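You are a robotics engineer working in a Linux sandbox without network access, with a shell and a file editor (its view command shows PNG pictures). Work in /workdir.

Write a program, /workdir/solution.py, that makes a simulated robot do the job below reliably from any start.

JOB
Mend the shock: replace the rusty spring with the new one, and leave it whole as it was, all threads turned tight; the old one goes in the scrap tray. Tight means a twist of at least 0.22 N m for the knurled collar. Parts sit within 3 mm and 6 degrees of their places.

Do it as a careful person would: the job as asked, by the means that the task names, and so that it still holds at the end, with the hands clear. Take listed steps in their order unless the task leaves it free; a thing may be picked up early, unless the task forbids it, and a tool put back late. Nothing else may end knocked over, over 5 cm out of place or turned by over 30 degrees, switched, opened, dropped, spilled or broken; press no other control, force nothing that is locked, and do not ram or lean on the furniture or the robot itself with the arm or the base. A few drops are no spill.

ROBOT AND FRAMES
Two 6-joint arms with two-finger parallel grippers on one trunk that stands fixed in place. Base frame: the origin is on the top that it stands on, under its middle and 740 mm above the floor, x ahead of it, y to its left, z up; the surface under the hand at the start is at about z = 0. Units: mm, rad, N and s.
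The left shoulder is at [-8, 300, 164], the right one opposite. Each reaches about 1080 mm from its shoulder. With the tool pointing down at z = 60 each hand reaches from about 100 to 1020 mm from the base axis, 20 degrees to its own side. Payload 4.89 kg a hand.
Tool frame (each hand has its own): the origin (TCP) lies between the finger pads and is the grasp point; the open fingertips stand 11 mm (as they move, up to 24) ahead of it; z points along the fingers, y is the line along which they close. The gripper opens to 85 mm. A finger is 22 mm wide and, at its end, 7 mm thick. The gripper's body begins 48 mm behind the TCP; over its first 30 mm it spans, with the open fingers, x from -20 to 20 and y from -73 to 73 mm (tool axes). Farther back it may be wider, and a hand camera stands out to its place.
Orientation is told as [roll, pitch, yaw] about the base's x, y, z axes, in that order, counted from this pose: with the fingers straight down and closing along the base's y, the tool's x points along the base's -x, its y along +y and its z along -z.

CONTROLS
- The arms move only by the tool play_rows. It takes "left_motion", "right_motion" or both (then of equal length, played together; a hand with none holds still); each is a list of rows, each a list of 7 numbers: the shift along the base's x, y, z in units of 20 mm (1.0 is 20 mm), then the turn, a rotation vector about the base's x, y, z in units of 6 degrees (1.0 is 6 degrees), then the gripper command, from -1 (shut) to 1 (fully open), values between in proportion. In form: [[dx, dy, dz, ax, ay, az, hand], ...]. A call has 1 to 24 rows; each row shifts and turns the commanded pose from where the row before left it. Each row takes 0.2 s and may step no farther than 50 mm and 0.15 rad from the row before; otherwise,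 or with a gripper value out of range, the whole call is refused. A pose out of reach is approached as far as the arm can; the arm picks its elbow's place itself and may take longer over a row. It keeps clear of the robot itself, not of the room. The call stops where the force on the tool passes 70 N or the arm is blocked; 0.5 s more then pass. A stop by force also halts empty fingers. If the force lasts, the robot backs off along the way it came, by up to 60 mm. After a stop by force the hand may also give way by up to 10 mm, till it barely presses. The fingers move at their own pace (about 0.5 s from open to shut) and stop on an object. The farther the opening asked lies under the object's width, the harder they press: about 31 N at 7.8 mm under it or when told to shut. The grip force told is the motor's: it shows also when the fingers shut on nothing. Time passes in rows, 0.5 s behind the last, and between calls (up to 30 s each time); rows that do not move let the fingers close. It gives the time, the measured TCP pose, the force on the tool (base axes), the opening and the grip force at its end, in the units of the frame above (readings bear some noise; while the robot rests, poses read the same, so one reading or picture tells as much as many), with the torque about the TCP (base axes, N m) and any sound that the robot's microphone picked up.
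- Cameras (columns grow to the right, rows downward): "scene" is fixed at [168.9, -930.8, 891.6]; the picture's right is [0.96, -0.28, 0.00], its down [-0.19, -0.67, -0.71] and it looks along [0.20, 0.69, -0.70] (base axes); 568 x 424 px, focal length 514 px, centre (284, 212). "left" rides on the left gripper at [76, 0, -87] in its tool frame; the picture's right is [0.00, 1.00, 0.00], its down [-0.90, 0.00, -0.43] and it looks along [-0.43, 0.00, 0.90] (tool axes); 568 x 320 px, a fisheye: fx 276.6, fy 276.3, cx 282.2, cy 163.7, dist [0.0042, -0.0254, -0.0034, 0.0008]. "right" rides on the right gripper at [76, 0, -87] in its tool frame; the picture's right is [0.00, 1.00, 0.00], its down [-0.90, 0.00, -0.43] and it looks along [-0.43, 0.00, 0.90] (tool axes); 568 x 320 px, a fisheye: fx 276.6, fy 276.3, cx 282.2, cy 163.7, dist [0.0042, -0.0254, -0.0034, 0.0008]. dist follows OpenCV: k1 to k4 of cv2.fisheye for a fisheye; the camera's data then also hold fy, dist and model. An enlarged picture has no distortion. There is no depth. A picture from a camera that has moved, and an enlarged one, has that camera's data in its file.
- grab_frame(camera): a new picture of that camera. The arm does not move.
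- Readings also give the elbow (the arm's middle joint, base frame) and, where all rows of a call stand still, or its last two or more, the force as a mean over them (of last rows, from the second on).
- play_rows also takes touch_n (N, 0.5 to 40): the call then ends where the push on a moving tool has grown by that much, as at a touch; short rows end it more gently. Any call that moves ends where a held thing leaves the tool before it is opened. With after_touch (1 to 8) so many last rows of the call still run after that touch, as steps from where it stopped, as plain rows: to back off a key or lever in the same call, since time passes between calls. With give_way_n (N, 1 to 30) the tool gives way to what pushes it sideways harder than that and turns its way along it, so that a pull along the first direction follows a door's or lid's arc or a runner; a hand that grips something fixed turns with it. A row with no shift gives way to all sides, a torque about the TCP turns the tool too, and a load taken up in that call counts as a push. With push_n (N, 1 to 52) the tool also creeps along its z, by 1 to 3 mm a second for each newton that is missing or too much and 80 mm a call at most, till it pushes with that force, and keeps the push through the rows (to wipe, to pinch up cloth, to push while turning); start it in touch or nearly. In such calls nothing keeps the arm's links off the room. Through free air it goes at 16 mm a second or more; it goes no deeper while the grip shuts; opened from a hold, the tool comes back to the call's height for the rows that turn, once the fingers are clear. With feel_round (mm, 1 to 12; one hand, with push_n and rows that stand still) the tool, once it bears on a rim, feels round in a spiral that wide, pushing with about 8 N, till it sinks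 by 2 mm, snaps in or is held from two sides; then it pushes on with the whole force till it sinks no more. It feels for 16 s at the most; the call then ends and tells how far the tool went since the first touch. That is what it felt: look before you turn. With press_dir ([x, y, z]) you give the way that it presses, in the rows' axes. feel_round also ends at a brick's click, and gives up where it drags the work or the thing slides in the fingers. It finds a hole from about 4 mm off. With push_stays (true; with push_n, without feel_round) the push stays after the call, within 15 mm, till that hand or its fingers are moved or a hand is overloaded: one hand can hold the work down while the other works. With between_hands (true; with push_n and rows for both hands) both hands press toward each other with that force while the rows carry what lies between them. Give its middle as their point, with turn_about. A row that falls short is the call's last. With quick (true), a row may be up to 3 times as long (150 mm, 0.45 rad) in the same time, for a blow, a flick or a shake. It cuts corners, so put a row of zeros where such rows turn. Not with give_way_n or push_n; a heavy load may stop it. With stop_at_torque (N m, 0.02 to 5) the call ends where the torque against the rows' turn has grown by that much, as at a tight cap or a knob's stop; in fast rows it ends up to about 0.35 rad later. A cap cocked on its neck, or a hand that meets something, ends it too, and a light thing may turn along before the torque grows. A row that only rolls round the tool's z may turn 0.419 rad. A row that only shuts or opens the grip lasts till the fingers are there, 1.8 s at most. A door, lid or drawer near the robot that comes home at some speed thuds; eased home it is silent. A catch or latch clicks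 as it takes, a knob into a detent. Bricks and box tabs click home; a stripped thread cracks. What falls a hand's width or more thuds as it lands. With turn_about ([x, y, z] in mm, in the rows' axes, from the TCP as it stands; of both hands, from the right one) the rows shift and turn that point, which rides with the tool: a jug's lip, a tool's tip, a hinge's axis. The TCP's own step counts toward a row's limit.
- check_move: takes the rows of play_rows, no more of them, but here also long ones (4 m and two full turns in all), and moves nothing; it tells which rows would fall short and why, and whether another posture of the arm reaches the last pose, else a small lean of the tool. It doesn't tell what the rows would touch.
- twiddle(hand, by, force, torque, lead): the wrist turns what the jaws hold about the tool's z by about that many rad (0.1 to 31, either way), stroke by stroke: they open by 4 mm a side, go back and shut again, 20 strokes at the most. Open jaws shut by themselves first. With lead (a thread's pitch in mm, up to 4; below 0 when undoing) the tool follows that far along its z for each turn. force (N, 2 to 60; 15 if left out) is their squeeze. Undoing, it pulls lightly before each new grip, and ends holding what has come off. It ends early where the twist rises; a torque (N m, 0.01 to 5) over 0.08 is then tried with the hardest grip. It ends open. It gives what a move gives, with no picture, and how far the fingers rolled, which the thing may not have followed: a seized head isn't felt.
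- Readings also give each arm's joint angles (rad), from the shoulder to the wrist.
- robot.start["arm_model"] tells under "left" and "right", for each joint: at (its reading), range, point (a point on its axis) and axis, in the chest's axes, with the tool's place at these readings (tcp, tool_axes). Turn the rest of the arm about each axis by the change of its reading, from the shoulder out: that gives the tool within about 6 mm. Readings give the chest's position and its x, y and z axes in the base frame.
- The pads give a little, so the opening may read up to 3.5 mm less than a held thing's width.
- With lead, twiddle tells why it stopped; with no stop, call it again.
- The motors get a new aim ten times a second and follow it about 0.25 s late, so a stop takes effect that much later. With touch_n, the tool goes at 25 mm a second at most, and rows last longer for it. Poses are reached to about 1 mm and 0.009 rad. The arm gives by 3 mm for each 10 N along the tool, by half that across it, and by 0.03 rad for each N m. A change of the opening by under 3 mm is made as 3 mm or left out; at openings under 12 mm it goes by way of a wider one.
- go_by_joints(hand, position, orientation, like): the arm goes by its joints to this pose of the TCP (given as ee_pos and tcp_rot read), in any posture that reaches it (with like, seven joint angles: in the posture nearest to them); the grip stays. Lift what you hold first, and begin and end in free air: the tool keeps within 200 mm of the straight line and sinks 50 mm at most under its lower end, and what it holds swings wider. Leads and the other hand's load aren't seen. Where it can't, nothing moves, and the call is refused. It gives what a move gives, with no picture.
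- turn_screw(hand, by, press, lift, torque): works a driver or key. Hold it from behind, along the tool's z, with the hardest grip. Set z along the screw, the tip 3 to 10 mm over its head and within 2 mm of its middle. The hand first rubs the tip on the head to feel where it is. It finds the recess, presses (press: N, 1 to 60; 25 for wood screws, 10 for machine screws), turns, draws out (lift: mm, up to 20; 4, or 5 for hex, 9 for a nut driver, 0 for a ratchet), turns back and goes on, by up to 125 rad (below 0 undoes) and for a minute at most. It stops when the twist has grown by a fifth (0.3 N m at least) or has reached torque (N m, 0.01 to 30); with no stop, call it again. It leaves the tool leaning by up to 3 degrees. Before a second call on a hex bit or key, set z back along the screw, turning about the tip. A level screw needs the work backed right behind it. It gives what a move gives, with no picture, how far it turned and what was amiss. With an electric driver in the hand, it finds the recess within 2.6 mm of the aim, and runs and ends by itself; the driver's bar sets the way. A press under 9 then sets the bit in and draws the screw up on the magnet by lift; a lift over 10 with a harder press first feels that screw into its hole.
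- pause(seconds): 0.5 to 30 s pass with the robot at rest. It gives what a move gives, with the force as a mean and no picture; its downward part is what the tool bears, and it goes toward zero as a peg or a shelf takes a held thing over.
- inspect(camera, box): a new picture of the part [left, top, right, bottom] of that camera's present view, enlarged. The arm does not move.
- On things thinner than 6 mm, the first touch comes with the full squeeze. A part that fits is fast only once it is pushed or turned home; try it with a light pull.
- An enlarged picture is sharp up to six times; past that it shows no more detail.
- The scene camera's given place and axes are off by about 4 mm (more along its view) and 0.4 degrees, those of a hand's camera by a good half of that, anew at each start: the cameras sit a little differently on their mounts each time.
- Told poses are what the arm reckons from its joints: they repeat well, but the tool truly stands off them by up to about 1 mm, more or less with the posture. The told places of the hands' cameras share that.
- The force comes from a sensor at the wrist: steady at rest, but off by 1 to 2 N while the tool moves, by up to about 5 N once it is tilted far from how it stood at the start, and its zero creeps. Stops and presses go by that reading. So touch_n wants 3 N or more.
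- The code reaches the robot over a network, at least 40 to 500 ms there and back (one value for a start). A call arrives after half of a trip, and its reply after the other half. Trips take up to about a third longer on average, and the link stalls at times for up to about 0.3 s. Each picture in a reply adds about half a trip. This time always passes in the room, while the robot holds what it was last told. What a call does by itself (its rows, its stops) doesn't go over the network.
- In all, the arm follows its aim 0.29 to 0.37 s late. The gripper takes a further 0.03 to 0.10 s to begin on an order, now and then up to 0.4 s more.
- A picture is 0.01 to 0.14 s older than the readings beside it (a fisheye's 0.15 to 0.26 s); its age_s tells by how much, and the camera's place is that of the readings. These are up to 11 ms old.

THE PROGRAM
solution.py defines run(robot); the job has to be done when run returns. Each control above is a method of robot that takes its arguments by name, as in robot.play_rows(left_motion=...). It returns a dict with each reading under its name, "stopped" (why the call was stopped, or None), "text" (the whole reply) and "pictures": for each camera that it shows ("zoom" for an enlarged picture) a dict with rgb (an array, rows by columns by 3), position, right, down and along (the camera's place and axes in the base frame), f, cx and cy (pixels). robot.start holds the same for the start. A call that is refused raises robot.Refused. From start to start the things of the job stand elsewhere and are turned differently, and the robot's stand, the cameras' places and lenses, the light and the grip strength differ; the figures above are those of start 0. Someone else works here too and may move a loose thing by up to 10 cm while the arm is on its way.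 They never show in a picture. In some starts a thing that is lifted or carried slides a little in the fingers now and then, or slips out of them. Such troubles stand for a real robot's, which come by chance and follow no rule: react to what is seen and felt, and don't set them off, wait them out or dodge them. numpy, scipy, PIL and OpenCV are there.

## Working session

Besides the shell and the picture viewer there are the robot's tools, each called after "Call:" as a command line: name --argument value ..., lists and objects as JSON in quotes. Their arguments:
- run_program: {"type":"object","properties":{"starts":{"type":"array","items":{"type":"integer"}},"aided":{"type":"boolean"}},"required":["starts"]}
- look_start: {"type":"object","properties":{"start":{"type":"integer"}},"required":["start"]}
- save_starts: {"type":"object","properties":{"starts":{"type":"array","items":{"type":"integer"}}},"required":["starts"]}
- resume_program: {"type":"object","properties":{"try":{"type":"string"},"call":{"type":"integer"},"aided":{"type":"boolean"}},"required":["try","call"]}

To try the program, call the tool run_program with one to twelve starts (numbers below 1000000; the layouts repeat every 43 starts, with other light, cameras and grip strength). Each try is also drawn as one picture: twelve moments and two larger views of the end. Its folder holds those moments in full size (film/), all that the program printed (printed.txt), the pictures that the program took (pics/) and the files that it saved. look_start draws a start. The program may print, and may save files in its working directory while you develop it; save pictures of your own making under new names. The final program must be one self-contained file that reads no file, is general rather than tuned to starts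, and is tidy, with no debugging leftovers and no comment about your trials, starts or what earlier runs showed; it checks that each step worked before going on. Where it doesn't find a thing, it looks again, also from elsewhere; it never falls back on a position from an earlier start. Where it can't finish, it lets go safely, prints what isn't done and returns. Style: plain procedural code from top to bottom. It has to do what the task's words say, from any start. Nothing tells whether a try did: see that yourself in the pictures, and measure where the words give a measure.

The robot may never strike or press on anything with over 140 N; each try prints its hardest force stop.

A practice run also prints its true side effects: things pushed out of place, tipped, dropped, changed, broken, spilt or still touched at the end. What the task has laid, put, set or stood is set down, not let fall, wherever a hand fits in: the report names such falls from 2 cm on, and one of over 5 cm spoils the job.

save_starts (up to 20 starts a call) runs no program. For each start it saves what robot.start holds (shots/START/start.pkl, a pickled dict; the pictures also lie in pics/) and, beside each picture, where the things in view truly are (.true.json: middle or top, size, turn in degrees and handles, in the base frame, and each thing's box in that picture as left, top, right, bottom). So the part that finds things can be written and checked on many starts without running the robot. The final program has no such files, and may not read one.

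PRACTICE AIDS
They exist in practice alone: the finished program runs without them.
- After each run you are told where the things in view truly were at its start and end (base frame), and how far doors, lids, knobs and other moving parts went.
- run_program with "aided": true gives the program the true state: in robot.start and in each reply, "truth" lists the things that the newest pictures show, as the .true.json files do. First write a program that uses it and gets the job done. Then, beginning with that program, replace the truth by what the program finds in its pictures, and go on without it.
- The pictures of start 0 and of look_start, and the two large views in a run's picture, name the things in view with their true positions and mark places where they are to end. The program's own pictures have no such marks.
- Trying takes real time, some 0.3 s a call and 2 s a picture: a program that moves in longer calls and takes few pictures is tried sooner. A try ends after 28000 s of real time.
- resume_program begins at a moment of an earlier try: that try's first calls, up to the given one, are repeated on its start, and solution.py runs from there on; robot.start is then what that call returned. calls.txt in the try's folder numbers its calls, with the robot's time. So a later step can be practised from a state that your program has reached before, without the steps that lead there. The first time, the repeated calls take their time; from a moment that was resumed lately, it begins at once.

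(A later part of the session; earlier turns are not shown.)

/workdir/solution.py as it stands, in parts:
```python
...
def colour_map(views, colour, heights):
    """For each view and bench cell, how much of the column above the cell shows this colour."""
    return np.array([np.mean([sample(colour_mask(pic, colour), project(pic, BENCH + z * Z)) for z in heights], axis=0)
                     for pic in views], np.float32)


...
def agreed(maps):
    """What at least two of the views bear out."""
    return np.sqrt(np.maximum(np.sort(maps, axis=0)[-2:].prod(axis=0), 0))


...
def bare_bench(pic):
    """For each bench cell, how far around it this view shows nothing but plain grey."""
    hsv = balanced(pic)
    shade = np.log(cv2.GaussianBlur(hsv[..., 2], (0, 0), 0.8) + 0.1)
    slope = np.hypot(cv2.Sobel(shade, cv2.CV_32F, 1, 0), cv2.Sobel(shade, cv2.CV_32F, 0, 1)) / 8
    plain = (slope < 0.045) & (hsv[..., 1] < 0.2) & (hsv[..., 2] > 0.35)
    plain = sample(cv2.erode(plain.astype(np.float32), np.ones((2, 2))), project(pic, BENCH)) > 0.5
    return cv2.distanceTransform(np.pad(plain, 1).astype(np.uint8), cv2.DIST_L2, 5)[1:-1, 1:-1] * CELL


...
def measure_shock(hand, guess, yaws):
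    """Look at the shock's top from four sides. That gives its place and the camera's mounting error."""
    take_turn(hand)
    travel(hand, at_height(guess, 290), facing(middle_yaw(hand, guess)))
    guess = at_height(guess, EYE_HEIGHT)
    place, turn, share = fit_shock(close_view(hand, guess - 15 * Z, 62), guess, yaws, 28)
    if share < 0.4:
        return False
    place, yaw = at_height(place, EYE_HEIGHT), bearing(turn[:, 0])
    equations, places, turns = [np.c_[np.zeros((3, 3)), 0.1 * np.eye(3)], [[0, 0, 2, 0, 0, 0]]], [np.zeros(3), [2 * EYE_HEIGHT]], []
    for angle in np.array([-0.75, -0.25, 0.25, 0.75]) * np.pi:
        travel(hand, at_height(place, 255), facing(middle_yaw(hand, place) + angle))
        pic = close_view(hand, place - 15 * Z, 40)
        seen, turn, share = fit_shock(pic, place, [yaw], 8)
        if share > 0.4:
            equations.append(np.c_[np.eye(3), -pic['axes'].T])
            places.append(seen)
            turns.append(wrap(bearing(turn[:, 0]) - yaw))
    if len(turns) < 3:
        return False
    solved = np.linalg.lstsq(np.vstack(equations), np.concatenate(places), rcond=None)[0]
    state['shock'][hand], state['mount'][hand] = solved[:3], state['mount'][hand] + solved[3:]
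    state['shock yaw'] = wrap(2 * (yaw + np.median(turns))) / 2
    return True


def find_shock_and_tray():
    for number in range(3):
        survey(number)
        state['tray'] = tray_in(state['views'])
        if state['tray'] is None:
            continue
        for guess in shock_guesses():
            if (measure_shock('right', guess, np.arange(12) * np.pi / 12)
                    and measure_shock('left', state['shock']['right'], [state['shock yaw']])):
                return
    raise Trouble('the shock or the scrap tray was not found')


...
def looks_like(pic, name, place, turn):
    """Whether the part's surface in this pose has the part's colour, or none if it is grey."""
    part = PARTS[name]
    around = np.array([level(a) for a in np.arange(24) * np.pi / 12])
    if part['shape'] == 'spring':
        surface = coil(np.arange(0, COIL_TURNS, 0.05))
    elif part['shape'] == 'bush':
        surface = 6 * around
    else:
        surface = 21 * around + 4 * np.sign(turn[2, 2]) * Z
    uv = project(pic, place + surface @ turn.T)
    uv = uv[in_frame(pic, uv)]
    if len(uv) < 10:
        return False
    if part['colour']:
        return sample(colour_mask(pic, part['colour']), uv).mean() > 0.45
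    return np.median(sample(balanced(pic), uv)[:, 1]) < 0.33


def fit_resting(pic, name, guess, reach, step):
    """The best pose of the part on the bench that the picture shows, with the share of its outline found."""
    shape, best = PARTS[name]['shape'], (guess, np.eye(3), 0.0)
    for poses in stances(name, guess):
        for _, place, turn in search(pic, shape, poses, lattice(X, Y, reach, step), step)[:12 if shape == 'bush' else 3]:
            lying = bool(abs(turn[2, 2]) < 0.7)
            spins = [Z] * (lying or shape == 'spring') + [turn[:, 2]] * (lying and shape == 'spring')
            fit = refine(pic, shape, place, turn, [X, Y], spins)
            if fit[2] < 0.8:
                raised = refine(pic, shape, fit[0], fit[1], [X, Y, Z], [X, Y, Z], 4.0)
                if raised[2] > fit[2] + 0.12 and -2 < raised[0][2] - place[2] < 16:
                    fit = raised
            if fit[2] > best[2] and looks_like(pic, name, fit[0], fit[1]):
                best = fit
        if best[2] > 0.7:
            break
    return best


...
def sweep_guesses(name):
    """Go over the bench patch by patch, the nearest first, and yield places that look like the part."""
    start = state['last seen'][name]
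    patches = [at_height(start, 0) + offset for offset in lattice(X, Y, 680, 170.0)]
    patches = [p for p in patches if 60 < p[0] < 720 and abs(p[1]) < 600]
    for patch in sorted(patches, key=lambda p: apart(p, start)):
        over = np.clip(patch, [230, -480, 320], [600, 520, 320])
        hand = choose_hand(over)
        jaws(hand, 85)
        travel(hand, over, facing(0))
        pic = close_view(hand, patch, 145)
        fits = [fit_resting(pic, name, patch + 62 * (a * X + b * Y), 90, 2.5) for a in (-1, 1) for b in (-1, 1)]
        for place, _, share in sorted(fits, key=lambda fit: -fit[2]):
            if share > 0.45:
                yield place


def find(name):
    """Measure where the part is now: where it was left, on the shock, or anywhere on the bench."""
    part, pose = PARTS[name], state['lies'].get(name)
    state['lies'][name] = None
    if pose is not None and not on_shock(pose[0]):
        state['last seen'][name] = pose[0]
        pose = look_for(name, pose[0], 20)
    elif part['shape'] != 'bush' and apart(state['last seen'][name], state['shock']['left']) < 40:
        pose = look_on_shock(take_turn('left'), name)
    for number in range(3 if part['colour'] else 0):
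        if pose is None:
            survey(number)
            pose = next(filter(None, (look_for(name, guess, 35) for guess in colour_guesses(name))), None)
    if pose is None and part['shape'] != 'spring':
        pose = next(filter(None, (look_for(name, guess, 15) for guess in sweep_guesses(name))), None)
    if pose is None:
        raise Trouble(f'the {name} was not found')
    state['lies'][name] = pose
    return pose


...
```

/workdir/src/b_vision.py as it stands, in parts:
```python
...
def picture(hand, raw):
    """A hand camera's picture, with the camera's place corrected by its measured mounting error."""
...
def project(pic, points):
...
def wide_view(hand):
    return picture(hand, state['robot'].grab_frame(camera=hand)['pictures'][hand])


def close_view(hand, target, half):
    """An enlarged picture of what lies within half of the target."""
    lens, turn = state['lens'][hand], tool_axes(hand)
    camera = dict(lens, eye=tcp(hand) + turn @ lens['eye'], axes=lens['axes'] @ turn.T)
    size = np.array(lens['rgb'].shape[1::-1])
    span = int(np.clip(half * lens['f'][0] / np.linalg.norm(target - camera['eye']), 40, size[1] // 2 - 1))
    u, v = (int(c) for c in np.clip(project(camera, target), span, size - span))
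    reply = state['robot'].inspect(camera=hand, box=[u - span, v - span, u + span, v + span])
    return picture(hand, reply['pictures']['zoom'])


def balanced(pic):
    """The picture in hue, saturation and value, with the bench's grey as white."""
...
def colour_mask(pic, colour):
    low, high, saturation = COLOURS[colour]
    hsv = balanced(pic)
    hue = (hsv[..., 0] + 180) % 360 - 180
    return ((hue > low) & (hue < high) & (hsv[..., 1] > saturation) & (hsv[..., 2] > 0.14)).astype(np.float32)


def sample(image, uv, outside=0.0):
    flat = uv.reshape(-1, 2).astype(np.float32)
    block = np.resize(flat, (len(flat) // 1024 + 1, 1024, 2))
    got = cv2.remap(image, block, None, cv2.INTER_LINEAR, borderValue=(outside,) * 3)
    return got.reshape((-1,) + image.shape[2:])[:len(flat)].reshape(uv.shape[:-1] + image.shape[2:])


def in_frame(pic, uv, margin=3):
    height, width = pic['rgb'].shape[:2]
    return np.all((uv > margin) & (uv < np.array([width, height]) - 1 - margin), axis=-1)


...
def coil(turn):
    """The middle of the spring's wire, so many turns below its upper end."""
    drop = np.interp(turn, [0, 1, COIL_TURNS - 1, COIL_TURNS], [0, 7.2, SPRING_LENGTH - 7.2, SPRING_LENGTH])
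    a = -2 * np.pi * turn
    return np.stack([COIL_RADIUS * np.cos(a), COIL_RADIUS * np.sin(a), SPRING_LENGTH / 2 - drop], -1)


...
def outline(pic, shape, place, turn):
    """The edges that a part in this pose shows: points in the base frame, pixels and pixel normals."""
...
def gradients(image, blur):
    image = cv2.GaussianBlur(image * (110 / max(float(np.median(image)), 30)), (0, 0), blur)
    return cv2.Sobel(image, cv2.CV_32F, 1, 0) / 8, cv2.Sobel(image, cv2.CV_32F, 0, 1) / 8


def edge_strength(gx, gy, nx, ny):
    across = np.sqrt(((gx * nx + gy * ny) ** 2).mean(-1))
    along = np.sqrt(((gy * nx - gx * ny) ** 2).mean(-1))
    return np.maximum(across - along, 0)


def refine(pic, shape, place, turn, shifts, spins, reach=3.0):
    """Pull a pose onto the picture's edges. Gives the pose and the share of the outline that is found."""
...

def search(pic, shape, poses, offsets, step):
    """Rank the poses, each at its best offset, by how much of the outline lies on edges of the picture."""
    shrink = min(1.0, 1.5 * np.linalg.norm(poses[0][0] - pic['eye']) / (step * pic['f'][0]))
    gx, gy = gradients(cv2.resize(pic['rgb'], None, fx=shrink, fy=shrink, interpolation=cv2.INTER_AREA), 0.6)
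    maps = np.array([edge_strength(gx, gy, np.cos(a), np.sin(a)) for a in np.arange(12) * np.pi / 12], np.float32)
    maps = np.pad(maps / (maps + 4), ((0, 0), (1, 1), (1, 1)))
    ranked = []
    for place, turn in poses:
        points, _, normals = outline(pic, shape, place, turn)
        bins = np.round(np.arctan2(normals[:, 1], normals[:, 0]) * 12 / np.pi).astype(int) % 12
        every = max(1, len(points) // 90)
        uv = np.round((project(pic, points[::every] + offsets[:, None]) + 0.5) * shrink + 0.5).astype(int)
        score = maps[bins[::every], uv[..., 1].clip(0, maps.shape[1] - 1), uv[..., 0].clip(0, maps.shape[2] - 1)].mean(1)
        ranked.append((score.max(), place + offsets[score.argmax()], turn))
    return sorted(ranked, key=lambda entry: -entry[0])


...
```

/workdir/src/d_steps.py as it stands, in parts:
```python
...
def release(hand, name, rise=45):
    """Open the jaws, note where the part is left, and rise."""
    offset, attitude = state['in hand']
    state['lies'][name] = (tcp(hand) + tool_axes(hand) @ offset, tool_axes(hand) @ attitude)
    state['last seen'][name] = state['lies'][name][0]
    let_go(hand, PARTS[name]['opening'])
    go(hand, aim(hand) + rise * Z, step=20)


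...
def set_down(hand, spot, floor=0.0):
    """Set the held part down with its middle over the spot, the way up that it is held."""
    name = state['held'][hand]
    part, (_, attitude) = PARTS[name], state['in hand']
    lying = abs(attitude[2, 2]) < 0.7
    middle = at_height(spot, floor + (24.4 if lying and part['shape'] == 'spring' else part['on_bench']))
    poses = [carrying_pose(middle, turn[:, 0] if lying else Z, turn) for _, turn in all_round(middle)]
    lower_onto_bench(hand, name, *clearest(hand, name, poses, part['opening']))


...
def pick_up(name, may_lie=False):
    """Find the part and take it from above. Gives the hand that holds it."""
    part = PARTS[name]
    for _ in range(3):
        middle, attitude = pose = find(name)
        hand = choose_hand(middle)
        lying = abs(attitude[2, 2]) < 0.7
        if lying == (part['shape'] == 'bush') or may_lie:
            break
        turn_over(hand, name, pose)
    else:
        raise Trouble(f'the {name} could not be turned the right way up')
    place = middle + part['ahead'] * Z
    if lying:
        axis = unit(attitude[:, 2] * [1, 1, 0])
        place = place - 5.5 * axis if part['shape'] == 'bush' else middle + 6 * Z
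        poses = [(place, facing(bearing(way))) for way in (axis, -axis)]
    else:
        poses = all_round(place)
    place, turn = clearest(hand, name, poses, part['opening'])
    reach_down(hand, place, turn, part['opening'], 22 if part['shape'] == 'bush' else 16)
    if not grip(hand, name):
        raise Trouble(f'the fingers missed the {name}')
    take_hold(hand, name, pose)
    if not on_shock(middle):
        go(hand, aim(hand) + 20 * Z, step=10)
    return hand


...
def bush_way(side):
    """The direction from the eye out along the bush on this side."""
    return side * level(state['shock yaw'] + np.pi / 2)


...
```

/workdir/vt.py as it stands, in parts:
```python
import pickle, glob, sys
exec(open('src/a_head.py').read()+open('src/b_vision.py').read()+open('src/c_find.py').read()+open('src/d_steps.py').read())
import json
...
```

```bash
cd /workdir && cat > src/a_head.py <<'E'
"""Mend the shock: swap its rusty spring for the new one.

The two eye bushes, the knurled collar and the nylon washer come off and are laid on free spots
of the bench. The rusty spring is stood in the scrap tray, the new one goes on, and the other
parts go back in reverse order. The left hand does the work; the right one only fetches what the
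left cannot reach. Lengths are in mm, angles in rad, forces in N.
"""
import cv2
import numpy as np
from scipy.spatial.transform import Rotation

X, Y, Z = np.eye(3)
DOWN = np.diag([-1.0, 1.0, -1.0])
SIDE = {'left': 1, 'right': -1}
MAIN = 'left'

# Tubes (axis, from, to, outer radius, inner radius) that make up each shape, about its own middle.
# The middle of a bush is that of its thick part; the middle of the shock is that of its eye.
SHAPES = {
    'collar': [(2, -5.4, 5.4, 25.4, 16.3)],
    'washer': [(2, -4.0, 4.0, 24.9, 16.4)],
    'bush': [(2, -7.3, 7.3, 9.2, 2.9), (2, 7.3, 12.9, 5.7, 2.9)],
    'shock': [(1, -6.5, 6.5, 11.0, 6.0), (1, 6.5, 21.3, 9.2, 2.9), (1, -21.3, -6.5, 9.2, 2.9),
              (2, -34.8, -24.0, 25.4, 16.3), (2, -43.6, -35.4, 24.9, 16.4), (2, -45.0, -24.0, 15.4, 0.0)],
    'body': [(1, -6.5, 6.5, 11.0, 0.0), (2, -20.0, -10.0, 10.0, 0.0), (2, -140.0, -20.0, 15.0, 0.0)],
}
SPRING_LENGTH, COIL_RADIUS, WIRE_RADIUS, COIL_TURNS = 94.0, 20.8, 3.35, 6.48
EYE_HEIGHT = 195.0
BUSH_OFFSET, BUSHES_WIDTH = 13.9, 43.0
THREAD_LEAD = 1.5 / (2 * np.pi)
THREAD_ANGLE = 38.2
TIGHT_TORQUE = 0.4

# For each part: its shape and colour, its width in the jaws, the opening to pass over it, how far its
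# middle lies ahead of the TCP when held, and the height of its middle on the bench and on the shock.
BUSH = dict(shape='bush', colour=None, width=18.7, opening=36, ahead=17.0, on_bench=9.3, on_shock=EYE_HEIGHT)
SPRING = dict(shape='spring', width=48.8, opening=68, ahead=58.0, on_bench=47.5, on_shock=103.6)
PARTS = {
    'first bush': dict(BUSH, side=1),
    'second bush': dict(BUSH, side=-1),
    'collar': dict(shape='collar', colour='blue', width=49.6, opening=64, ahead=17.7, on_bench=5.7, on_shock=165.7),
    'washer': dict(shape='washer', colour=None, width=50.0, opening=64, ahead=19.0, on_bench=4.3, on_shock=155.6),
    'rusty spring': dict(SPRING, colour='rust'),
    'new spring': dict(SPRING, colour='red'),
}
BUSHES = ('first bush', 'second bush')

# Hue range in degrees and least saturation.
COLOURS = {'red': (-14, 11, 0.5), 'rust': (11, 33, 0.42), 'yellow': (33, 62, 0.55), 'blue': (-150, -118, 0.35)}

# The arm's links, the wrist's offset to the side, and the TCP's heights when it crosses the bench.
UPPER_ARM, FOREARM, WRIST_BEND, WRIST_TO_TCP, WRIST_OFFSET = 425.0, 392.0, 100.0, 242.0, 134.0
LOW, HIGH = 255.0, 345.0

state = {}


class Trouble(Exception):
    """A step did not work out."""


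def unit(v):
    return v / np.maximum(np.linalg.norm(v, axis=-1, keepdims=True), 1e-9)


def rotation(vector):
    return Rotation.from_rotvec(vector).as_matrix()


def rotation_vector(matrix):
    return Rotation.from_matrix(matrix).as_rotvec()


def wrap(angle):
    return (angle + np.pi) % (2 * np.pi) - np.pi


def level(angle):
    return np.array([np.cos(angle), np.sin(angle), 0.0])


def bearing(vector):
    return np.arctan2(vector[1], vector[0])


def at_height(point, z):
    return np.array([point[0], point[1], z], float)


def apart(a, b):
    return np.hypot(a[..., 0] - b[..., 0], a[..., 1] - b[..., 1])


def facing(yaw, pitch=0.0):
    """The tool's axes with the fingers down, then pitched, then yawed."""
    return rotation(yaw * Z) @ rotation(pitch * Y) @ DOWN


def yaw_of(turn):
    return bearing(turn[:, 1]) - np.pi / 2


def on_side(way):
    """The axes of a part that lies with its own axis pointing this way."""
    return rotation(bearing(way) * Z) @ rotation(np.pi / 2 * Y)


def upright(turn):
    return bool(abs(turn[2, 2]) > 0.7)


# ---------------------------------------------------------------- moving the arms

def command(control, **arguments):
    try:
        reply = getattr(state['robot'], control)(**arguments)
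    except state['robot'].Refused as refusal:
        raise Trouble(f'{control} was refused: {refusal}')
    if control not in ('grab_frame', 'inspect'):
        state['reply'] = reply
    return reply


def tcp(hand):
    return np.array(state['reply'][hand + '_ee_pos'], float)


def tool_axes(hand):
    return Rotation.from_euler('xyz', state['reply'][hand + '_tcp_rot']).as_matrix() @ DOWN


def force(hand):
    return np.array(state['reply'][hand + '_wrist_force'], float)


def jaw_gap(hand):
    return state['reply'][hand + '_grip_width']


def aim(hand):
    return state['aim'][hand][0]


def middle_yaw(hand, place, turn=DOWN):
    """The direction of the arm's plane, and so the yaw at which the last joint is in mid range."""
    out = place - WRIST_TO_TCP * turn[:, 2] - state['foot'][hand]
    return bearing(out) + SIDE[hand] * np.arcsin(min(WRIST_OFFSET / np.hypot(out[0], out[1]), 1.0))


def wrist_roll(hand, place, turn):
    return wrap(yaw_of(turn) - middle_yaw(hand, place, turn))


def swing_to(hand, place, turn):
    """The change of yaw from the present aim to this pose, the way round that the wrist allows."""
    before, after = (middle_yaw(hand, *pose) + wrist_roll(hand, *pose) for pose in (state['aim'][hand], (place, turn)))
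    return after - before


def forget(name):
    if state['lies'].get(name) is not None:
        state['last seen'][name] = state['lies'][name][0]
    state['lies'][name] = None


def play(hand, poses, rest=0, **options):
    """Lead the hand through the poses. True if a touch or a twist that was asked for stopped it."""
    poses = [state['aim'][hand]] + poses + poses[-1:] * rest
    grip = float(np.clip(state['opening'][hand] / 42.5 - 1, -1, 1))
    rows = [[float(v) for v in np.r_[(b[0] - a[0]) / 20, rotation_vector(b[1] @ a[1].T) / np.radians(6), grip]]
            for a, b in zip(poses, poses[1:])]
    for first in range(0, len(rows), 24):
        stopped = command('play_rows', **{hand + '_motion': rows[first:first + 24]}, **options)['stopped']
        state['aim'][hand] = poses[min(first + 24, len(rows))]
        short = 'out of reach' in state['reply']['text']
        if stopped or short:
            way = unit(poses[-1][0] - poses[0][0])
            if stopped and 'as was asked' in stopped and way.any():
                state['aim'][hand] = (poses[0][0] + way * (way @ (tcp(hand) - poses[0][0])), poses[-1][1])
            else:
                state['aim'][hand] = (tcp(hand), tool_axes(hand))
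            break
    name = state['held'][hand]
    if name and jaw_gap(hand) < PARTS[name]['width'] - 7:
        state['held'][hand], state['last seen'][name] = None, tcp(hand)
        raise Trouble(f'the {name} slipped out of the fingers')
    if stopped and 'asked' not in stopped:
        raise Trouble(f'the {hand} hand was stopped: {stopped}')
    if short:
        raise Trouble(f'the {hand} hand fell short of its aim')
    return bool(stopped)


def go(hand, place, turn=None, step=40.0, **options):
    """Move in a straight line."""
    place0, turn0 = state['aim'][hand]
    turn = turn0 if turn is None else turn
    swing = swing_to(hand, place, turn)
    lean = rotation_vector(rotation(-swing * Z) @ turn @ turn0.T)
    count = int(np.ceil(max(np.linalg.norm(place - place0) / step, (abs(swing) + np.linalg.norm(lean)) / 0.14, 1)))
    return play(hand, [(place0 + t * (place - place0), rotation(t * swing * Z) @ rotation(t * lean) @ turn0)
                       for t in np.linspace(0, 1, count + 1)[1:]], **options)


def spin(hand, angle, rise=0.0, rate=0.4, **options):
    """Roll the tool about its own axis, anticlockwise as seen from above."""
    place, turn = state['aim'][hand]
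    up = -turn[:, 2]
    return play(hand, [(place + t * rise * up, rotation(t * angle * up) @ turn)
                       for t in np.linspace(0, 1, int(abs(angle) / rate) + 2)[1:]], **options)


def settle(hand, place, turn):
    """Go to a pose in free air and work off what the arm's friction leaves over."""
    go(hand, place, turn)
    for _ in range(3):
        twist = rotation_vector(tool_axes(hand) @ turn.T)
        if np.abs(tcp(hand) - place).max() < 0.8 and np.linalg.norm(twist) < 0.012:
            break
        state['aim'][hand] = (place + 0.7 * (tcp(hand) - place), rotation(0.6 * twist) @ turn)
        go(hand, place, turn)


def jaws(hand, opening):
    state['opening'][hand] = opening
    play(hand, [state['aim'][hand]])


def travel(hand, place, turn):
    """Go up, across above everything on the bench, and down."""
    name, (place0, turn0) = state['held'][hand], state['aim'][hand]
    leaning = max(turn[2, 2], turn0[2, 2]) > -0.97
    hemmed_in = state['open'][bench_cell(np.linspace(place0, place, 8))].min() < 130
    height = max(place[2], HIGH if leaning or hemmed_in or (name and PARTS[name]['shape'] == 'spring') else LOW)
    if apart(place0, place) < 25 and np.linalg.norm(rotation_vector(turn @ turn0.T)) < 0.2:
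        height = max(place[2], place0[2])
    if place0[2] < height - 1:
        go(hand, at_height(place0, height))
    swing = swing_to(hand, aim(hand), turn)
    if not name and apart(place0, place) < 25 and abs(swing) > 0.5 and turn0[2, 2] < -0.9999:
        spin(hand, swing)
    go(hand, at_height(place, height), turn)
    if height > place[2] + 0.01:
        go(hand, place, step=25)


def stand_by(hand, y):
    """Hold the hand high over the bench, with its camera looking down."""
    travel(hand, np.array([330.0, y, 450.0]), facing(0, 0.3))


def take_turn(hand):
    """Put this hand to work; the other arm first folds up over its own foot, out of the way."""
    for other in state['at work'] - {hand}:
        stand_by(other, 150 * SIDE[other])
        go(other, np.array([220.0, 70 * SIDE[other], 960.0]), facing(-SIDE[other] * np.pi / 4, -1.4))
        state['at work'].discard(other)
    if hand not in state['at work']:
        state['at work'].add(hand)
        go(hand, np.array([330.0, 150 * SIDE[hand], 450.0]), facing(0, 0.3))
    return hand
E
python3 - <<'E'
def sub(f, a, b, n=1):
    s=open(f).read(); assert s.count(a)>=1, (f,a); open(f,'w').write(s.replace(a,b,n))
B='src/b_vision.py'
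sub(B,"state['robot'].grab_frame(camera=hand)['pictures'][hand]","command('grab_frame', camera=hand)['pictures'][hand]")
sub(B,"state['robot'].inspect(camera=hand, box=[u - span, v - span, u + span, v + span])","command('inspect', camera=hand, box=[u - span, v - span, u + span, v + span])")
s=open(B).read()
i=s.index('def search(')
s=s[:i]+'''def edge_scores(pic, shape, poses, offsets, step):
    """For each pose and offset, how much of the outline lies on edges of the picture."""
    shrink = min(1.0, 1.5 * np.linalg.norm(poses[0][0] - pic['eye']) / (step * pic['f'][0]))
    gx, gy = gradients(cv2.resize(pic['rgb'], None, fx=shrink, fy=shrink, interpolation=cv2.INTER_AREA), 0.6)
    maps = np.array([edge_strength(gx, gy, np.cos(a), np.sin(a)) for a in np.arange(12) * np.pi / 12], np.float32)
    maps = np.pad(maps / (maps + 4), ((0, 0), (1, 1), (1, 1)))
    scores = []
    for place, turn in poses:
        points, _, normals = outline(pic, shape, place, turn)
        bins = np.round(np.arctan2(normals[:, 1], normals[:, 0]) * 12 / np.pi).astype(int) % 12
        every = max(1, len(points) // 90)
        uv = np.round((project(pic, points[::every] + offsets[:, None]) + 0.5) * shrink + 0.5).astype(int)
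        rows, columns = uv[..., 1].clip(0, maps.shape[1] - 1), uv[..., 0].clip(0, maps.shape[2] - 1)
        scores.append(maps[bins[::every], rows, columns].mean(1))
    return np.array(scores)


def search(pic, shape, poses, offsets, step):
    """The poses, each at its best offset, the likeliest first."""
    scores = edge_scores(pic, shape, poses, offsets, step)
    return [(poses[i][0] + offsets[scores[i].argmax()], poses[i][1]) for i in np.argsort(-scores.max(1))]


def lattice(first, second, reach, step):
    a, b = np.meshgrid(*[np.arange(-(reach // step), reach // step + 1) * step] * 2)
    near = np.hypot(a, b) <= reach + 0.01
    return a[near, None] * first + b[near, None] * second


def best_fit(fits):
    return max(fits, key=lambda fit: fit[2])


def fit_wire_end(pic, place, turn):
    """Refine an upright spring's pose. Its outline hardly tells how it is turned; its wire's end does."""
    turn = turn if turn[2, 2] > 0 else turn @ DOWN
    for _ in range(2):
        place, turn, share = best_fit(refine(pic, 'spring', place, turn @ rotation(a * Z), [X, Y, Z], [Z], 2.0)
                                      for a in np.arange(8) * np.pi / 4)
    angles = np.radians(np.arange(-70, 71))
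    ring = np.array([[radius * level(a) + SPRING_LENGTH / 2 * Z for a in angles]
                     for radius in COIL_RADIUS + np.linspace(-2.6, 2.6, 9)])
    strip = np.log(sample(pic['rgb'], project(pic, place + ring @ turn.T))[..., 0] + 12)
    step = np.median(strip[:, :-4] + strip[:, 1:-3] - strip[:, 3:-1] - strip[:, 4:], axis=0)
    turn = turn @ rotation(angles[2:-2][np.argmax(np.abs(step) * np.exp(-angles[2:-2] ** 2))] * Z)
    return refine(pic, 'spring', place, turn, [X, Y, Z], [], 2.0)[:2] + (share,)
'''
open(B,'w').write(s)
E
cat > src/c_find.py <<'E'


# ---------------------------------------------------------------- the bench as a whole

CELL = 4.0
BENCH = np.stack(np.meshgrid(np.arange(40, 760, CELL), np.arange(-620, 660, CELL), [0.0], indexing='ij'), -1)[:, :, 0]


def bench_cell(place):
    cell = np.round((place[..., :2] - BENCH[0, 0, :2]) / CELL).astype(int)
    return cell[..., 0].clip(0, BENCH.shape[0] - 1), cell[..., 1].clip(0, BENCH.shape[1] - 1)


def colour_map(views, colour, heights):
    """For each view and bench cell, how much of the column above the cell shows this colour."""
    return np.array([np.mean([sample(colour_mask(pic, colour), project(pic, BENCH + z * Z)) for z in heights], axis=0)
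                     for pic in views], np.float32)


def disc(radius):
    return cv2.getStructuringElement(cv2.MORPH_ELLIPSE, (2 * int(radius / CELL) + 1,) * 2)


def disc_mean(maps, radius):
    return np.array([cv2.filter2D(m, -1, disc(radius) / disc(radius).sum()) for m in maps])


def distance_to_edge(mask):
    return cv2.distanceTransform(mask.astype(np.uint8), cv2.DIST_L2, 5).clip(0, 500) * CELL


def agreed(maps):
    """What at least two of the views bear out."""
    return np.sqrt(np.maximum(np.sort(maps, axis=0)[-2:].prod(axis=0), 0))


def peaks(score, places, least, count, spacing=60):
    """The places of the highest scores, no two of them close together."""
    score, found = score.copy(), []
    while len(found) < count and score.max() > least:
        found.append(places[np.unravel_index(score.argmax(), score.shape)])
        score[apart(places, found[-1]) < spacing] = least
    return found


def bare_bench(pic):
    """For each bench cell, how far around it this view shows nothing but plain grey."""
    hsv = balanced(pic)
    shade = np.log(cv2.GaussianBlur(hsv[..., 2], (0, 0), 0.8) + 0.1)
    slope = np.hypot(cv2.Sobel(shade, cv2.CV_32F, 1, 0), cv2.Sobel(shade, cv2.CV_32F, 0, 1)) / 8
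    plain = (slope < 0.045) & (hsv[..., 1] < 0.2) & (hsv[..., 2] > 0.35)
    plain = sample(cv2.erode(plain.astype(np.float32), np.ones((2, 2))), project(pic, BENCH)) > 0.5
    return distance_to_edge(np.pad(plain, 1))[1:-1, 1:-1]


def survey():
    """Take pictures of the bench from several places, other ones each time."""
    hand = take_turn(MAIN)
    stations = [[(330, 380), (330, 110), (300, -60), (330, -200)], [(440, 300), (240, 120), (440, -20), (240, -240)],
                [(330, 480), (440, 150), (220, 0), (400, -150)]][state['surveys'] % 3]
    state['surveys'] += 1
    state['views'] = []
    for x, y in stations:
        travel(hand, np.array([x, y, 450.0]), facing(0, 0.3))
        state['views'].append(wide_view(hand))


def map_bench():
    """Note where the bench is bare, and how far it is to anything unknown that may be tall."""
    state['bare'] = np.sort([bare_bench(pic) for pic in state['views']], axis=0)[-2]
    unknown = distance_to_edge(state['bare'] < 16) > 16
    for middle, radius in [(state['shock'], 110), (state['tray'][0], 135)] + [(f, 260) for f in state['foot'].values()]:
        unknown &= apart(BENCH, middle) > radius
    state['open'] = distance_to_edge(cv2.morphologyEx(unknown.astype(np.uint8), cv2.MORPH_OPEN, disc(45)) == 0)


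def shock_guesses():
    views = state['views']
    plate = agreed(disc_mean(colour_map(views, 'blue', [6]), 50))
    collar = agreed(disc_mean(colour_map(views, 'blue', [168]), 26))
    spring = agreed(disc_mean(colour_map(views, 'rust', [65, 85, 105, 125]), 18))
    return peaks(np.cbrt(plate * collar * spring), BENCH, 0.1, 3)


def colour_guesses(name):
    part, score = PARTS[name], np.zeros(BENCH.shape[:2])
    for heights in [[10, 30, 50, 70, 88], [12, 24, 36]] if part['shape'] == 'spring' else [[8]]:
        maps = colour_map(state['views'], part['colour'], heights)
        score = np.maximum(score, agreed(disc_mean(maps, 26)) - 0.7 * agreed(disc_mean(maps, 70)))
    return peaks(score, BENCH, 0.08, 4)


def tray_in(views):
    """The middle of the scrap tray and points along its rim, from the view that shows the rim best."""
    trays = []
    for yellow in colour_map(views, 'yellow', [30]):
        blobs = cv2.morphologyEx((yellow > 0.5).astype(np.uint8), cv2.MORPH_CLOSE, np.ones((3, 3)))
        for contour in cv2.findContours(blobs, cv2.RETR_EXTERNAL, cv2.CHAIN_APPROX_SIMPLE)[0]:
            box = cv2.minAreaRect(contour)
            corners = BENCH[0, 0] + CELL * np.c_[cv2.boxPoints(box)[:, ::-1], np.zeros(4)]
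            rim = np.linspace(corners, np.roll(corners, 1, axis=0), 10, endpoint=False).reshape(-1, 3)
            trays.append((np.abs(np.sort(box[1]) * CELL - [128, 158]).max(), corners.mean(0), rim))
    trays = [tray for tray in trays if tray[0] < 24]
    return min(trays, key=lambda tray: tray[0])[1:] if trays else None


# ---------------------------------------------------------------- choosing poses that leave room

def on_shock(place):
    return bool(place[2] > 75 and apart(place, state['shock']) < 32)


def obstacles(but):
    """What is known to stand on the bench, as groups of upright cylinders: middles, radius, height."""
    things = [([state['shock']], 27, 207), ([state['shock']], 70, 10), (state['tray'][1], 6, 36)]
    for name, pose in state['lies'].items():
        if name != but and pose is not None and not on_shock(pose[0]):
            (middle, turn), shape = pose, PARTS[name]['shape']
            length, radius = {'bush': (4, 11), 'spring': (47, 26)}.get(shape, (5, 26))
            top = middle[2] + (length + 2 if upright(turn) else radius)
            things.append(([middle + t * length * turn[:, 2] for t in (-1, 0, 1)], radius, top))
    return things


def arm_balls(hand, place, turn):
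    """Balls (x, y, z, radius) that enclose the arm, from the shoulder out; None if the pose is out of reach."""
    shoulder, forward = state['foot'][hand], level(middle_yaw(hand, place, turn))
    inward = SIDE[hand] * np.cross(forward, Z)
    wrist = place - WRIST_TO_TCP * turn[:, 2]
    bend = wrist - WRIST_BEND * unit(SIDE[hand] * np.cross(inward, turn[:, 2]))
    end = bend - WRIST_OFFSET * inward
    span = np.linalg.norm(end - shoulder)
    if not 200 < span < UPPER_ARM + FOREARM - 14 or apart(wrist, shoulder) < 190:
        return None
    lift = (np.arctan2(end[2] - shoulder[2], (end - shoulder) @ forward)
            + np.arccos((UPPER_ARM ** 2 + span ** 2 - FOREARM ** 2) / (2 * UPPER_ARM * span)))
    elbow, aside = shoulder + UPPER_ARM * (np.cos(lift) * forward + np.sin(lift) * Z), 138 * inward
    links = [(shoulder, shoulder + aside, 86), (shoulder + aside, elbow + aside, 62), (elbow, end, 55),
             (end, bend, 70), (bend, wrist, 55), (wrist, place - 170 * turn[:, 2], 45)]
    return np.vstack([np.c_[np.linspace(a, b, 6), np.full(6, radius)] for a, b, radius in links])


def hand_points(opening):
    """Points on the outside of the hand, in the tool's axes; the first four are the fingertips' corners."""
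    half = opening / 2
    tip = np.interp(opening, [19, 50, 65, 85], [24.4, 21.0, 17.7, 11.0])
    return np.array([(x, side * y, z) for x, y, z in (
        (-11, half + 5, tip), (11, half + 5, tip), (-11, half + 12, -5), (11, half + 12, -5),
        (-14, half + 30, -30), (14, half + 30, -30), (-20, 73, -50), (20, 73, -50), (-20, 45, -50), (20, 45, -50),
        (-20, 15, -50), (20, 15, -50), (-42, 20, -100), (-25, 45, -100), (25, 45, -100), (-45, 15, -150),
        (55, 15, -65), (80, 25, -62), (102, 22, -75), (102, 8, -75), (102, 22, -112)) for side in (-1, 1)])


def crowding(hand, name, place, turn, opening, target=None):
    """How hemmed in the arm is in this pose: 0 in the clear, 25 at a touch, infinite out of reach."""
    arm, points = arm_balls(hand, place, turn), place + hand_points(opening) @ turn.T
    if (arm is None or arm_balls(hand, at_height(place, max(place[2], HIGH)), turn) is None
            or abs(wrist_roll(hand, place, turn)) > 2.85 or points[4:, 2].min() < 5):
        return np.inf
    balls = np.r_[np.c_[points, np.zeros(len(points))], arm]
    gaps = [(np.linalg.norm(points[:, None] - arm[:12, :3], axis=-1) - arm[:12, 3]).min()]
    sides = [(state['open'][bench_cell(balls)] + 500 * (np.arange(len(balls)) // 12 == len(points) // 12 + 99), 270)]
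    other = [([foot], 85, 250) for key, foot in state['foot'].items() if key != hand]
    sides += [(apart(balls[:, None], np.array(middles)).min(1) - radius, top)
              for middles, radius, top in obstacles(name) + other]
    for beside, top in sides:
        above = balls[:, 2] - top
        gaps.append((np.where((beside > 0) & (above > 0), np.hypot(beside, above), np.maximum(beside, above))
                     - balls[:, 3]).min())
    cost = np.sum(np.maximum(25 - np.array(gaps), 0) ** 2) / 25
    if target is not None:
        sight = np.linspace(place + turn @ state['lens'][hand]['eye'], target, 20)
        cost += 60 * np.any((apart(sight, state['shock']) < 45) & (sight[:, 2] < 215) & (sight[:, 2] > 50))
    return cost


def clearest(hands, name, options, opening, target=None):
    """Of the options (place, turn, cost), the one that suits a hand best. One that failed before counts less."""
    def cost(choice):
        hand, place, turn, extra = choice
        under = place + np.array([[100, 0, 0], [0, 65, 0], [0, -65, 0]]) @ turn.T
        failed = sum(h == hand and np.linalg.norm(p - place) < 30 and np.trace(t.T @ turn) > 2.8
                     for h, p, t in state['failed'])
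        return (crowding(hand, name, place, turn, opening, target) + extra + 25 * (hand != MAIN) + 30 * failed
                + 2 * abs(wrist_roll(hand, place, turn)) - np.minimum(state['bare'][bench_cell(under)], 25).sum() / 10)
    choices = [(hand, *option) for hand in hands for option in options]
    costs = [cost(choice) for choice in choices]
    if not choices or min(costs) > 200:
        raise Trouble(f'there is no room to work with the {name}')
    state['chosen'] = choices[int(np.argmin(costs))][:3]
    return state['chosen']


def all_round(count=24):
    return np.arange(count) * 2 * np.pi / count


def free_spots(name):
    """Bare spots of the bench near the shock, well clear of everything else, the best first."""
    room = np.minimum(state['bare'] + 12, state['open'] - 40)
    for middles, radius, top in obstacles(name) + [([state['tray'][0]], 60, 36)]:
        room = np.minimum(room, apart(BENCH[:, :, None], np.array(middles)).min(-1) - radius - 45 * (top > 60))
    reach = apart(BENCH, state['foot'][MAIN])
    merit = (np.minimum(room, 78) - 0.08 * apart(BENCH, state['shock']) - np.maximum(190 - BENCH[..., 0], 0)
             - np.maximum(reach - 660, 0) - np.maximum(310 - reach, 0)
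             - np.maximum(310 - apart(BENCH, state['foot']['right']), 0))
    spots = peaks(np.where(room > 42, merit, -50), BENCH, -50, 8, 50)
    return [(spot, merit.max() - merit[bench_cell(spot)]) for spot in spots]


# ---------------------------------------------------------------- finding the shock, the tray and the parts

def fit_shock(pic, guess, yaws, reach):
    poses = [(guess, rotation(yaw * Z)) for yaw in yaws]
    return best_fit(refine(pic, 'shock', place, turn, [X, Y, Z], [Z])
                    for place, turn in search(pic, 'shock', poses, lattice(X, Y, reach, 2.0), 2.0)[:3])


def measure_shock(guess):
    """Look at the shock's top from four sides. That gives its place and the camera's mounting error."""
    hand = take_turn(MAIN)
    travel(hand, at_height(guess, 300), facing(middle_yaw(hand, guess)))
    guess = at_height(guess, EYE_HEIGHT)
    place, turn, share = fit_shock(close_view(hand, guess - 15 * Z, 62), guess, all_round()[:12], 28)
    if share < 0.5:
        return False
    place, yaw = at_height(place, EYE_HEIGHT), bearing(turn[:, 0])
    equations = [np.c_[np.zeros((3, 3)), 0.1 * np.eye(3)], [[0, 0, 2, 0, 0, 0]]]
    places, turns = [np.zeros(3), [2 * EYE_HEIGHT]], []
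    for angle in np.array([-0.75, -0.25, 0.25, 0.75]) * np.pi:
        travel(hand, at_height(place, LOW), facing(middle_yaw(hand, place) + angle))
        pic = close_view(hand, place - 15 * Z, 40)
        seen, turn, share = fit_shock(pic, place, [yaw], 8)
        if share > 0.55:
            equations.append(np.c_[np.eye(3), -pic['axes'].T])
            places.append(seen)
            turns.append(wrap(bearing(turn[:, 0]) - yaw))
    if len(turns) < 3:
        return False
    solved = np.linalg.lstsq(np.vstack(equations), np.concatenate(places), rcond=None)[0]
    state['shock'], state['mount'][hand] = solved[:3], state['mount'][hand] + solved[3:]
    state['shock yaw'] = wrap(2 * (yaw + np.median(turns))) / 2
    return True


def bush_way(name):
    """The direction from the eye out along this bush."""
    return PARTS[name]['side'] * level(state['shock yaw'] + np.pi / 2)


def seat(name):
    """The pose of the part when it is in its place on the shock."""
    if name in BUSHES:
        return state['shock'] + BUSH_OFFSET * bush_way(name), on_side(-bush_way(name))
    return at_height(state['shock'], PARTS[name]['on_shock']), np.eye(3)


def find_tray():
    """Look at the tray from above, following it if it has been moved."""
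    hand = take_turn(MAIN)
    for _ in range(4):
        travel(hand, at_height(state['tray'][0], HIGH), facing(middle_yaw(hand, state['tray'][0])))
        tray = tray_in([wide_view(hand)])
        if tray is None:
            survey()
            tray = tray_in(state['views']) or state['tray']
        elif apart(tray[0], state['tray'][0]) < 25:
            state['tray'] = tray
            return tray[0]
        state['tray'] = tray
    raise Trouble('the scrap tray was not found')


def stances(name, guess):
    """The ways in which the part may rest on the bench near the guess, in groups, the likeliest first."""
    part = PARTS[name]
    lying = [on_side(level(yaw)) for yaw in all_round()]
    if part['shape'] == 'bush':
        return [[(at_height(guess, part['on_bench']), turn) for turn in lying],
                [(at_height(guess, 7.5), np.eye(3)), (at_height(guess, 13.2), DOWN)]]
    phases = [rotation(phase * Z) for phase in all_round(12 if part['shape'] == 'spring' else 1)]
    return [[(at_height(guess, part['on_bench']), phase) for phase in phases],
            [(at_height(guess, part['width'] / 2), turn @ phase) for turn in lying[:12] for phase in phases[::2]]]


def looks_like(pic, name, place, turn):
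    """Whether the part's surface in this pose has the part's colour, or none if it is grey."""
    part = PARTS[name]
    around = np.array([level(a) for a in all_round()])
    if part['shape'] == 'spring':
        surface = coil(np.arange(0, COIL_TURNS, 0.05))
    elif part['shape'] == 'bush':
        surface = 6 * around
    else:
        surface = 21 * around + 4 * np.sign((pic['eye'] - place) @ turn[:, 2]) * Z
    uv = project(pic, place + surface @ turn.T)
    uv = uv[in_frame(pic, uv)]
    if len(uv) < 10:
        return False
    if part['colour']:
        return sample(colour_mask(pic, part['colour']), uv).mean() > 0.45
    return np.median(sample(balanced(pic), uv)[:, 1]) < 0.33


def fit_resting(pic, name, guess, reach):
    """The best pose of the part on the bench that the picture shows, with the share of its outline found."""
    shape, best = PARTS[name]['shape'], (guess, np.eye(3), 0.0)
    step, count = {'bush': (1.25, 12), 'spring': (2.5, 4)}.get(shape, (2.0, 2))
    for poses in stances(name, guess):
        for place, turn in search(pic, shape, poses, lattice(X, Y, reach, step), step)[:count]:
            spins = ([] if upright(turn) else [Z]) + ([turn[:, 2]] if shape == 'spring' else [])
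            fit = refine(pic, shape, place, turn, [X, Y], spins)
            if fit[2] < 0.8:
                raised = refine(pic, shape, fit[0], fit[1], [X, Y, Z], [X, Y, Z], 4.0)
                if raised[2] > fit[2] + 0.1 and -2 < raised[0][2] - place[2] < 20:
                    fit = raised
            if fit[2] > best[2] and looks_like(pic, name, fit[0], fit[1]):
                best = fit
        if best[2] > 0.75:
            break
    if shape == 'spring' and best[2] > 0.4 and abs(best[1][2, 2]) > 0.99:
        best = fit_wire_end(pic, best[0], best[1])
    return best


def look_for(name, guess, reach):
    """Hover over the guess and measure the part's pose, from other sides too if unsure; None if it is not there."""
    spring, yaws, fits = PARTS[name]['shape'] == 'spring', [], []
    for _ in range(4):
        target, height = at_height(guess, 45 if spring else 8), 165 if spring else 125
        options = [(target - (height + rise - target[2]) * turn[:, 2], turn,
                    rise / 8 + 40 * abs(pitch) + 30 * sum(abs(wrap(yaw - y)) < 1.0 for y in yaws))
                   for yaw in all_round(12) for pitch in (0, 0.5, -0.5) for turn in [facing(yaw, pitch)]
                   for rise in (0, 115)]
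        hand, place, turn = clearest(SIDE, name, options, 85 + reach, target)
        take_turn(hand)
        state['opening'][hand] = 85
        travel(hand, place, turn)
        fit = fit_resting(close_view(hand, target, reach + (50 if spring else 28)), name, guess, reach)
        if fit[2] < 0.42:
            break
        if apart(fit[0], guess) < 12:
            fits.append(fit)
            yaws.append(yaw_of(turn))
            if fit[2] > (0.68 if spring else 0.76):
                break
        guess, reach = fit[0], 10
    if not fits or best_fit(fits)[2] < (0.5 if spring else 0.66):
        return None
    return best_fit(fits)[:2]


def look_on_shock(name):
    """The pose of the part if it is on the shock, in its place or a little way out of it; else None."""
    hand, shape, (middle, attitude) = take_turn(MAIN), PARTS[name]['shape'], seat(name)
    way = bush_way(name) if name in BUSHES else Z
    yaw = bearing(-way) if name in BUSHES else state['shock yaw']
    for extra in (0.0, 0.6):
        state['opening'][hand] = 85
        roll = np.clip(wrist_roll(hand, middle, facing(yaw + extra)), -2.8, 2.8)
        travel(hand, at_height(middle, LOW), facing(middle_yaw(hand, middle) + roll))
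        pic = close_view(hand, at_height(middle, max(middle[2], 155)), 28 if name in BUSHES else 52)
        pic['shock'] = state['shock'], rotation(state['shock yaw'] * Z)
        poses = [(middle, rotation(phase * Z) @ attitude) for phase in all_round(12 if shape == 'spring' else 1)]
        offsets = np.arange(-2, 8 if name in BUSHES else 36)[:, None] * way
        fits = [refine(pic, shape, place, turn, [X, Y, Z], []) for place, turn in search(pic, shape, poses, offsets, 1.5)[:3]]
        place, turn, share = fit_wire_end(pic, *best_fit(fits)[:2]) if shape == 'spring' else best_fit(fits)
        if share < 0.5 and name not in BUSHES:
            place, turn, share = refine(pic, shape, place, turn, [X, Y, Z], [X, Y], 5.0)
        if share > 0.5 and looks_like(pic, name, place, turn):
            return place, turn
    return None


def patch_guesses(pic, name, patch):
    """The places in this picture of the bench that look most like the part."""
    shape, places, scores = PARTS[name]['shape'], [], []
    for middle in patch + 62 * np.array([X + Y, X - Y, Y - X, -X - Y]):
        offsets = lattice(X, Y, 90, 2.0)
        places.append(middle + offsets)
        scores.append(edge_scores(pic, shape, sum(stances(name, middle), []), offsets, 2.0).max(0))
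    places, scores = np.vstack(places), np.concatenate(scores)
    if shape == 'bush':
        scores *= sample(balanced(pic), project(pic, places + 12 * Z), 1.0)[:, 1] < 0.33
    for other, pose in state['lies'].items():
        if other != name and pose is not None and not on_shock(pose[0]):
            scores[apart(places, pose[0]) < 16] = 0
    fits = [fit_resting(pic, name, place, 5) for place in peaks(scores, places, 0.2, 10, 20)]
    return [fit[0] for fit in sorted(fits, key=lambda fit: -fit[2]) if fit[2] > 0.5]


def sweep_guesses(name):
    """Go over the bench patch by patch, the nearest first, and yield places that look like the part."""
    start = at_height(state['last seen'][name], 0)
    patches = [p for p in start + lattice(X, Y, 850, 170.0) if 30 < p[0] < 720 and abs(p[1]) < 620]
    yaw = (0.0, np.pi / 2, -np.pi / 2)[state['sweeps'] % 3]
    state['sweeps'] += 1
    for patch in sorted(patches, key=lambda p: apart(p, start)):
        hand = take_turn(MAIN)
        out = at_height(np.maximum(patch, [220, -600, 0]) - state['foot'][hand], 0)
        over = state['foot'][hand] + unit(out) * np.clip(np.linalg.norm(out), 300, 760)
        state['opening'][hand] = 85
        travel(hand, at_height(over, HIGH), facing(yaw))
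        yield from patch_guesses(close_view(hand, patch, 145), name, patch)


def sightings(name):
    """Look for the part where it was last seen, then on the shock, then all over the bench."""
    part, last = PARTS[name], state['last seen'][name]
    if last[2] < 75:
        yield look_for(name, last, 22)
    elif apart(last, state['shock']) < 60:
        yield look_on_shock(name)
    for _ in range(2 if part['colour'] else 0):
        survey()
        for guess in colour_guesses(name):
            yield look_for(name, guess, 35)
    if part['shape'] != 'spring':
        for guess in sweep_guesses(name):
            yield look_for(name, guess, 12)


def find(name):
    """Measure where the part is now."""
    forget(name)
    for pose in sightings(name):
        if pose is not None:
            state['lies'][name] = pose
            return pose
    raise Trouble(f'the {name} was not found')


def where(name):
    return state['lies'][name] or find(name)
E
python3 - <<'E'
def sub(f, a, b, n=1):
    s=open(f).read(); assert s.count(a)>=1, (f,a); open(f,'w').write(s.replace(a,b,n))
sub('/workdir/src/c_find.py',"sides = [(state['open'][bench_cell(balls)] + 500 * (np.arange(len(balls)) // 12 == len(points) // 12 + 99), 270)]","sides = [(state['open'][bench_cell(balls)], 270)]")
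E
```

```text
(no output)
```

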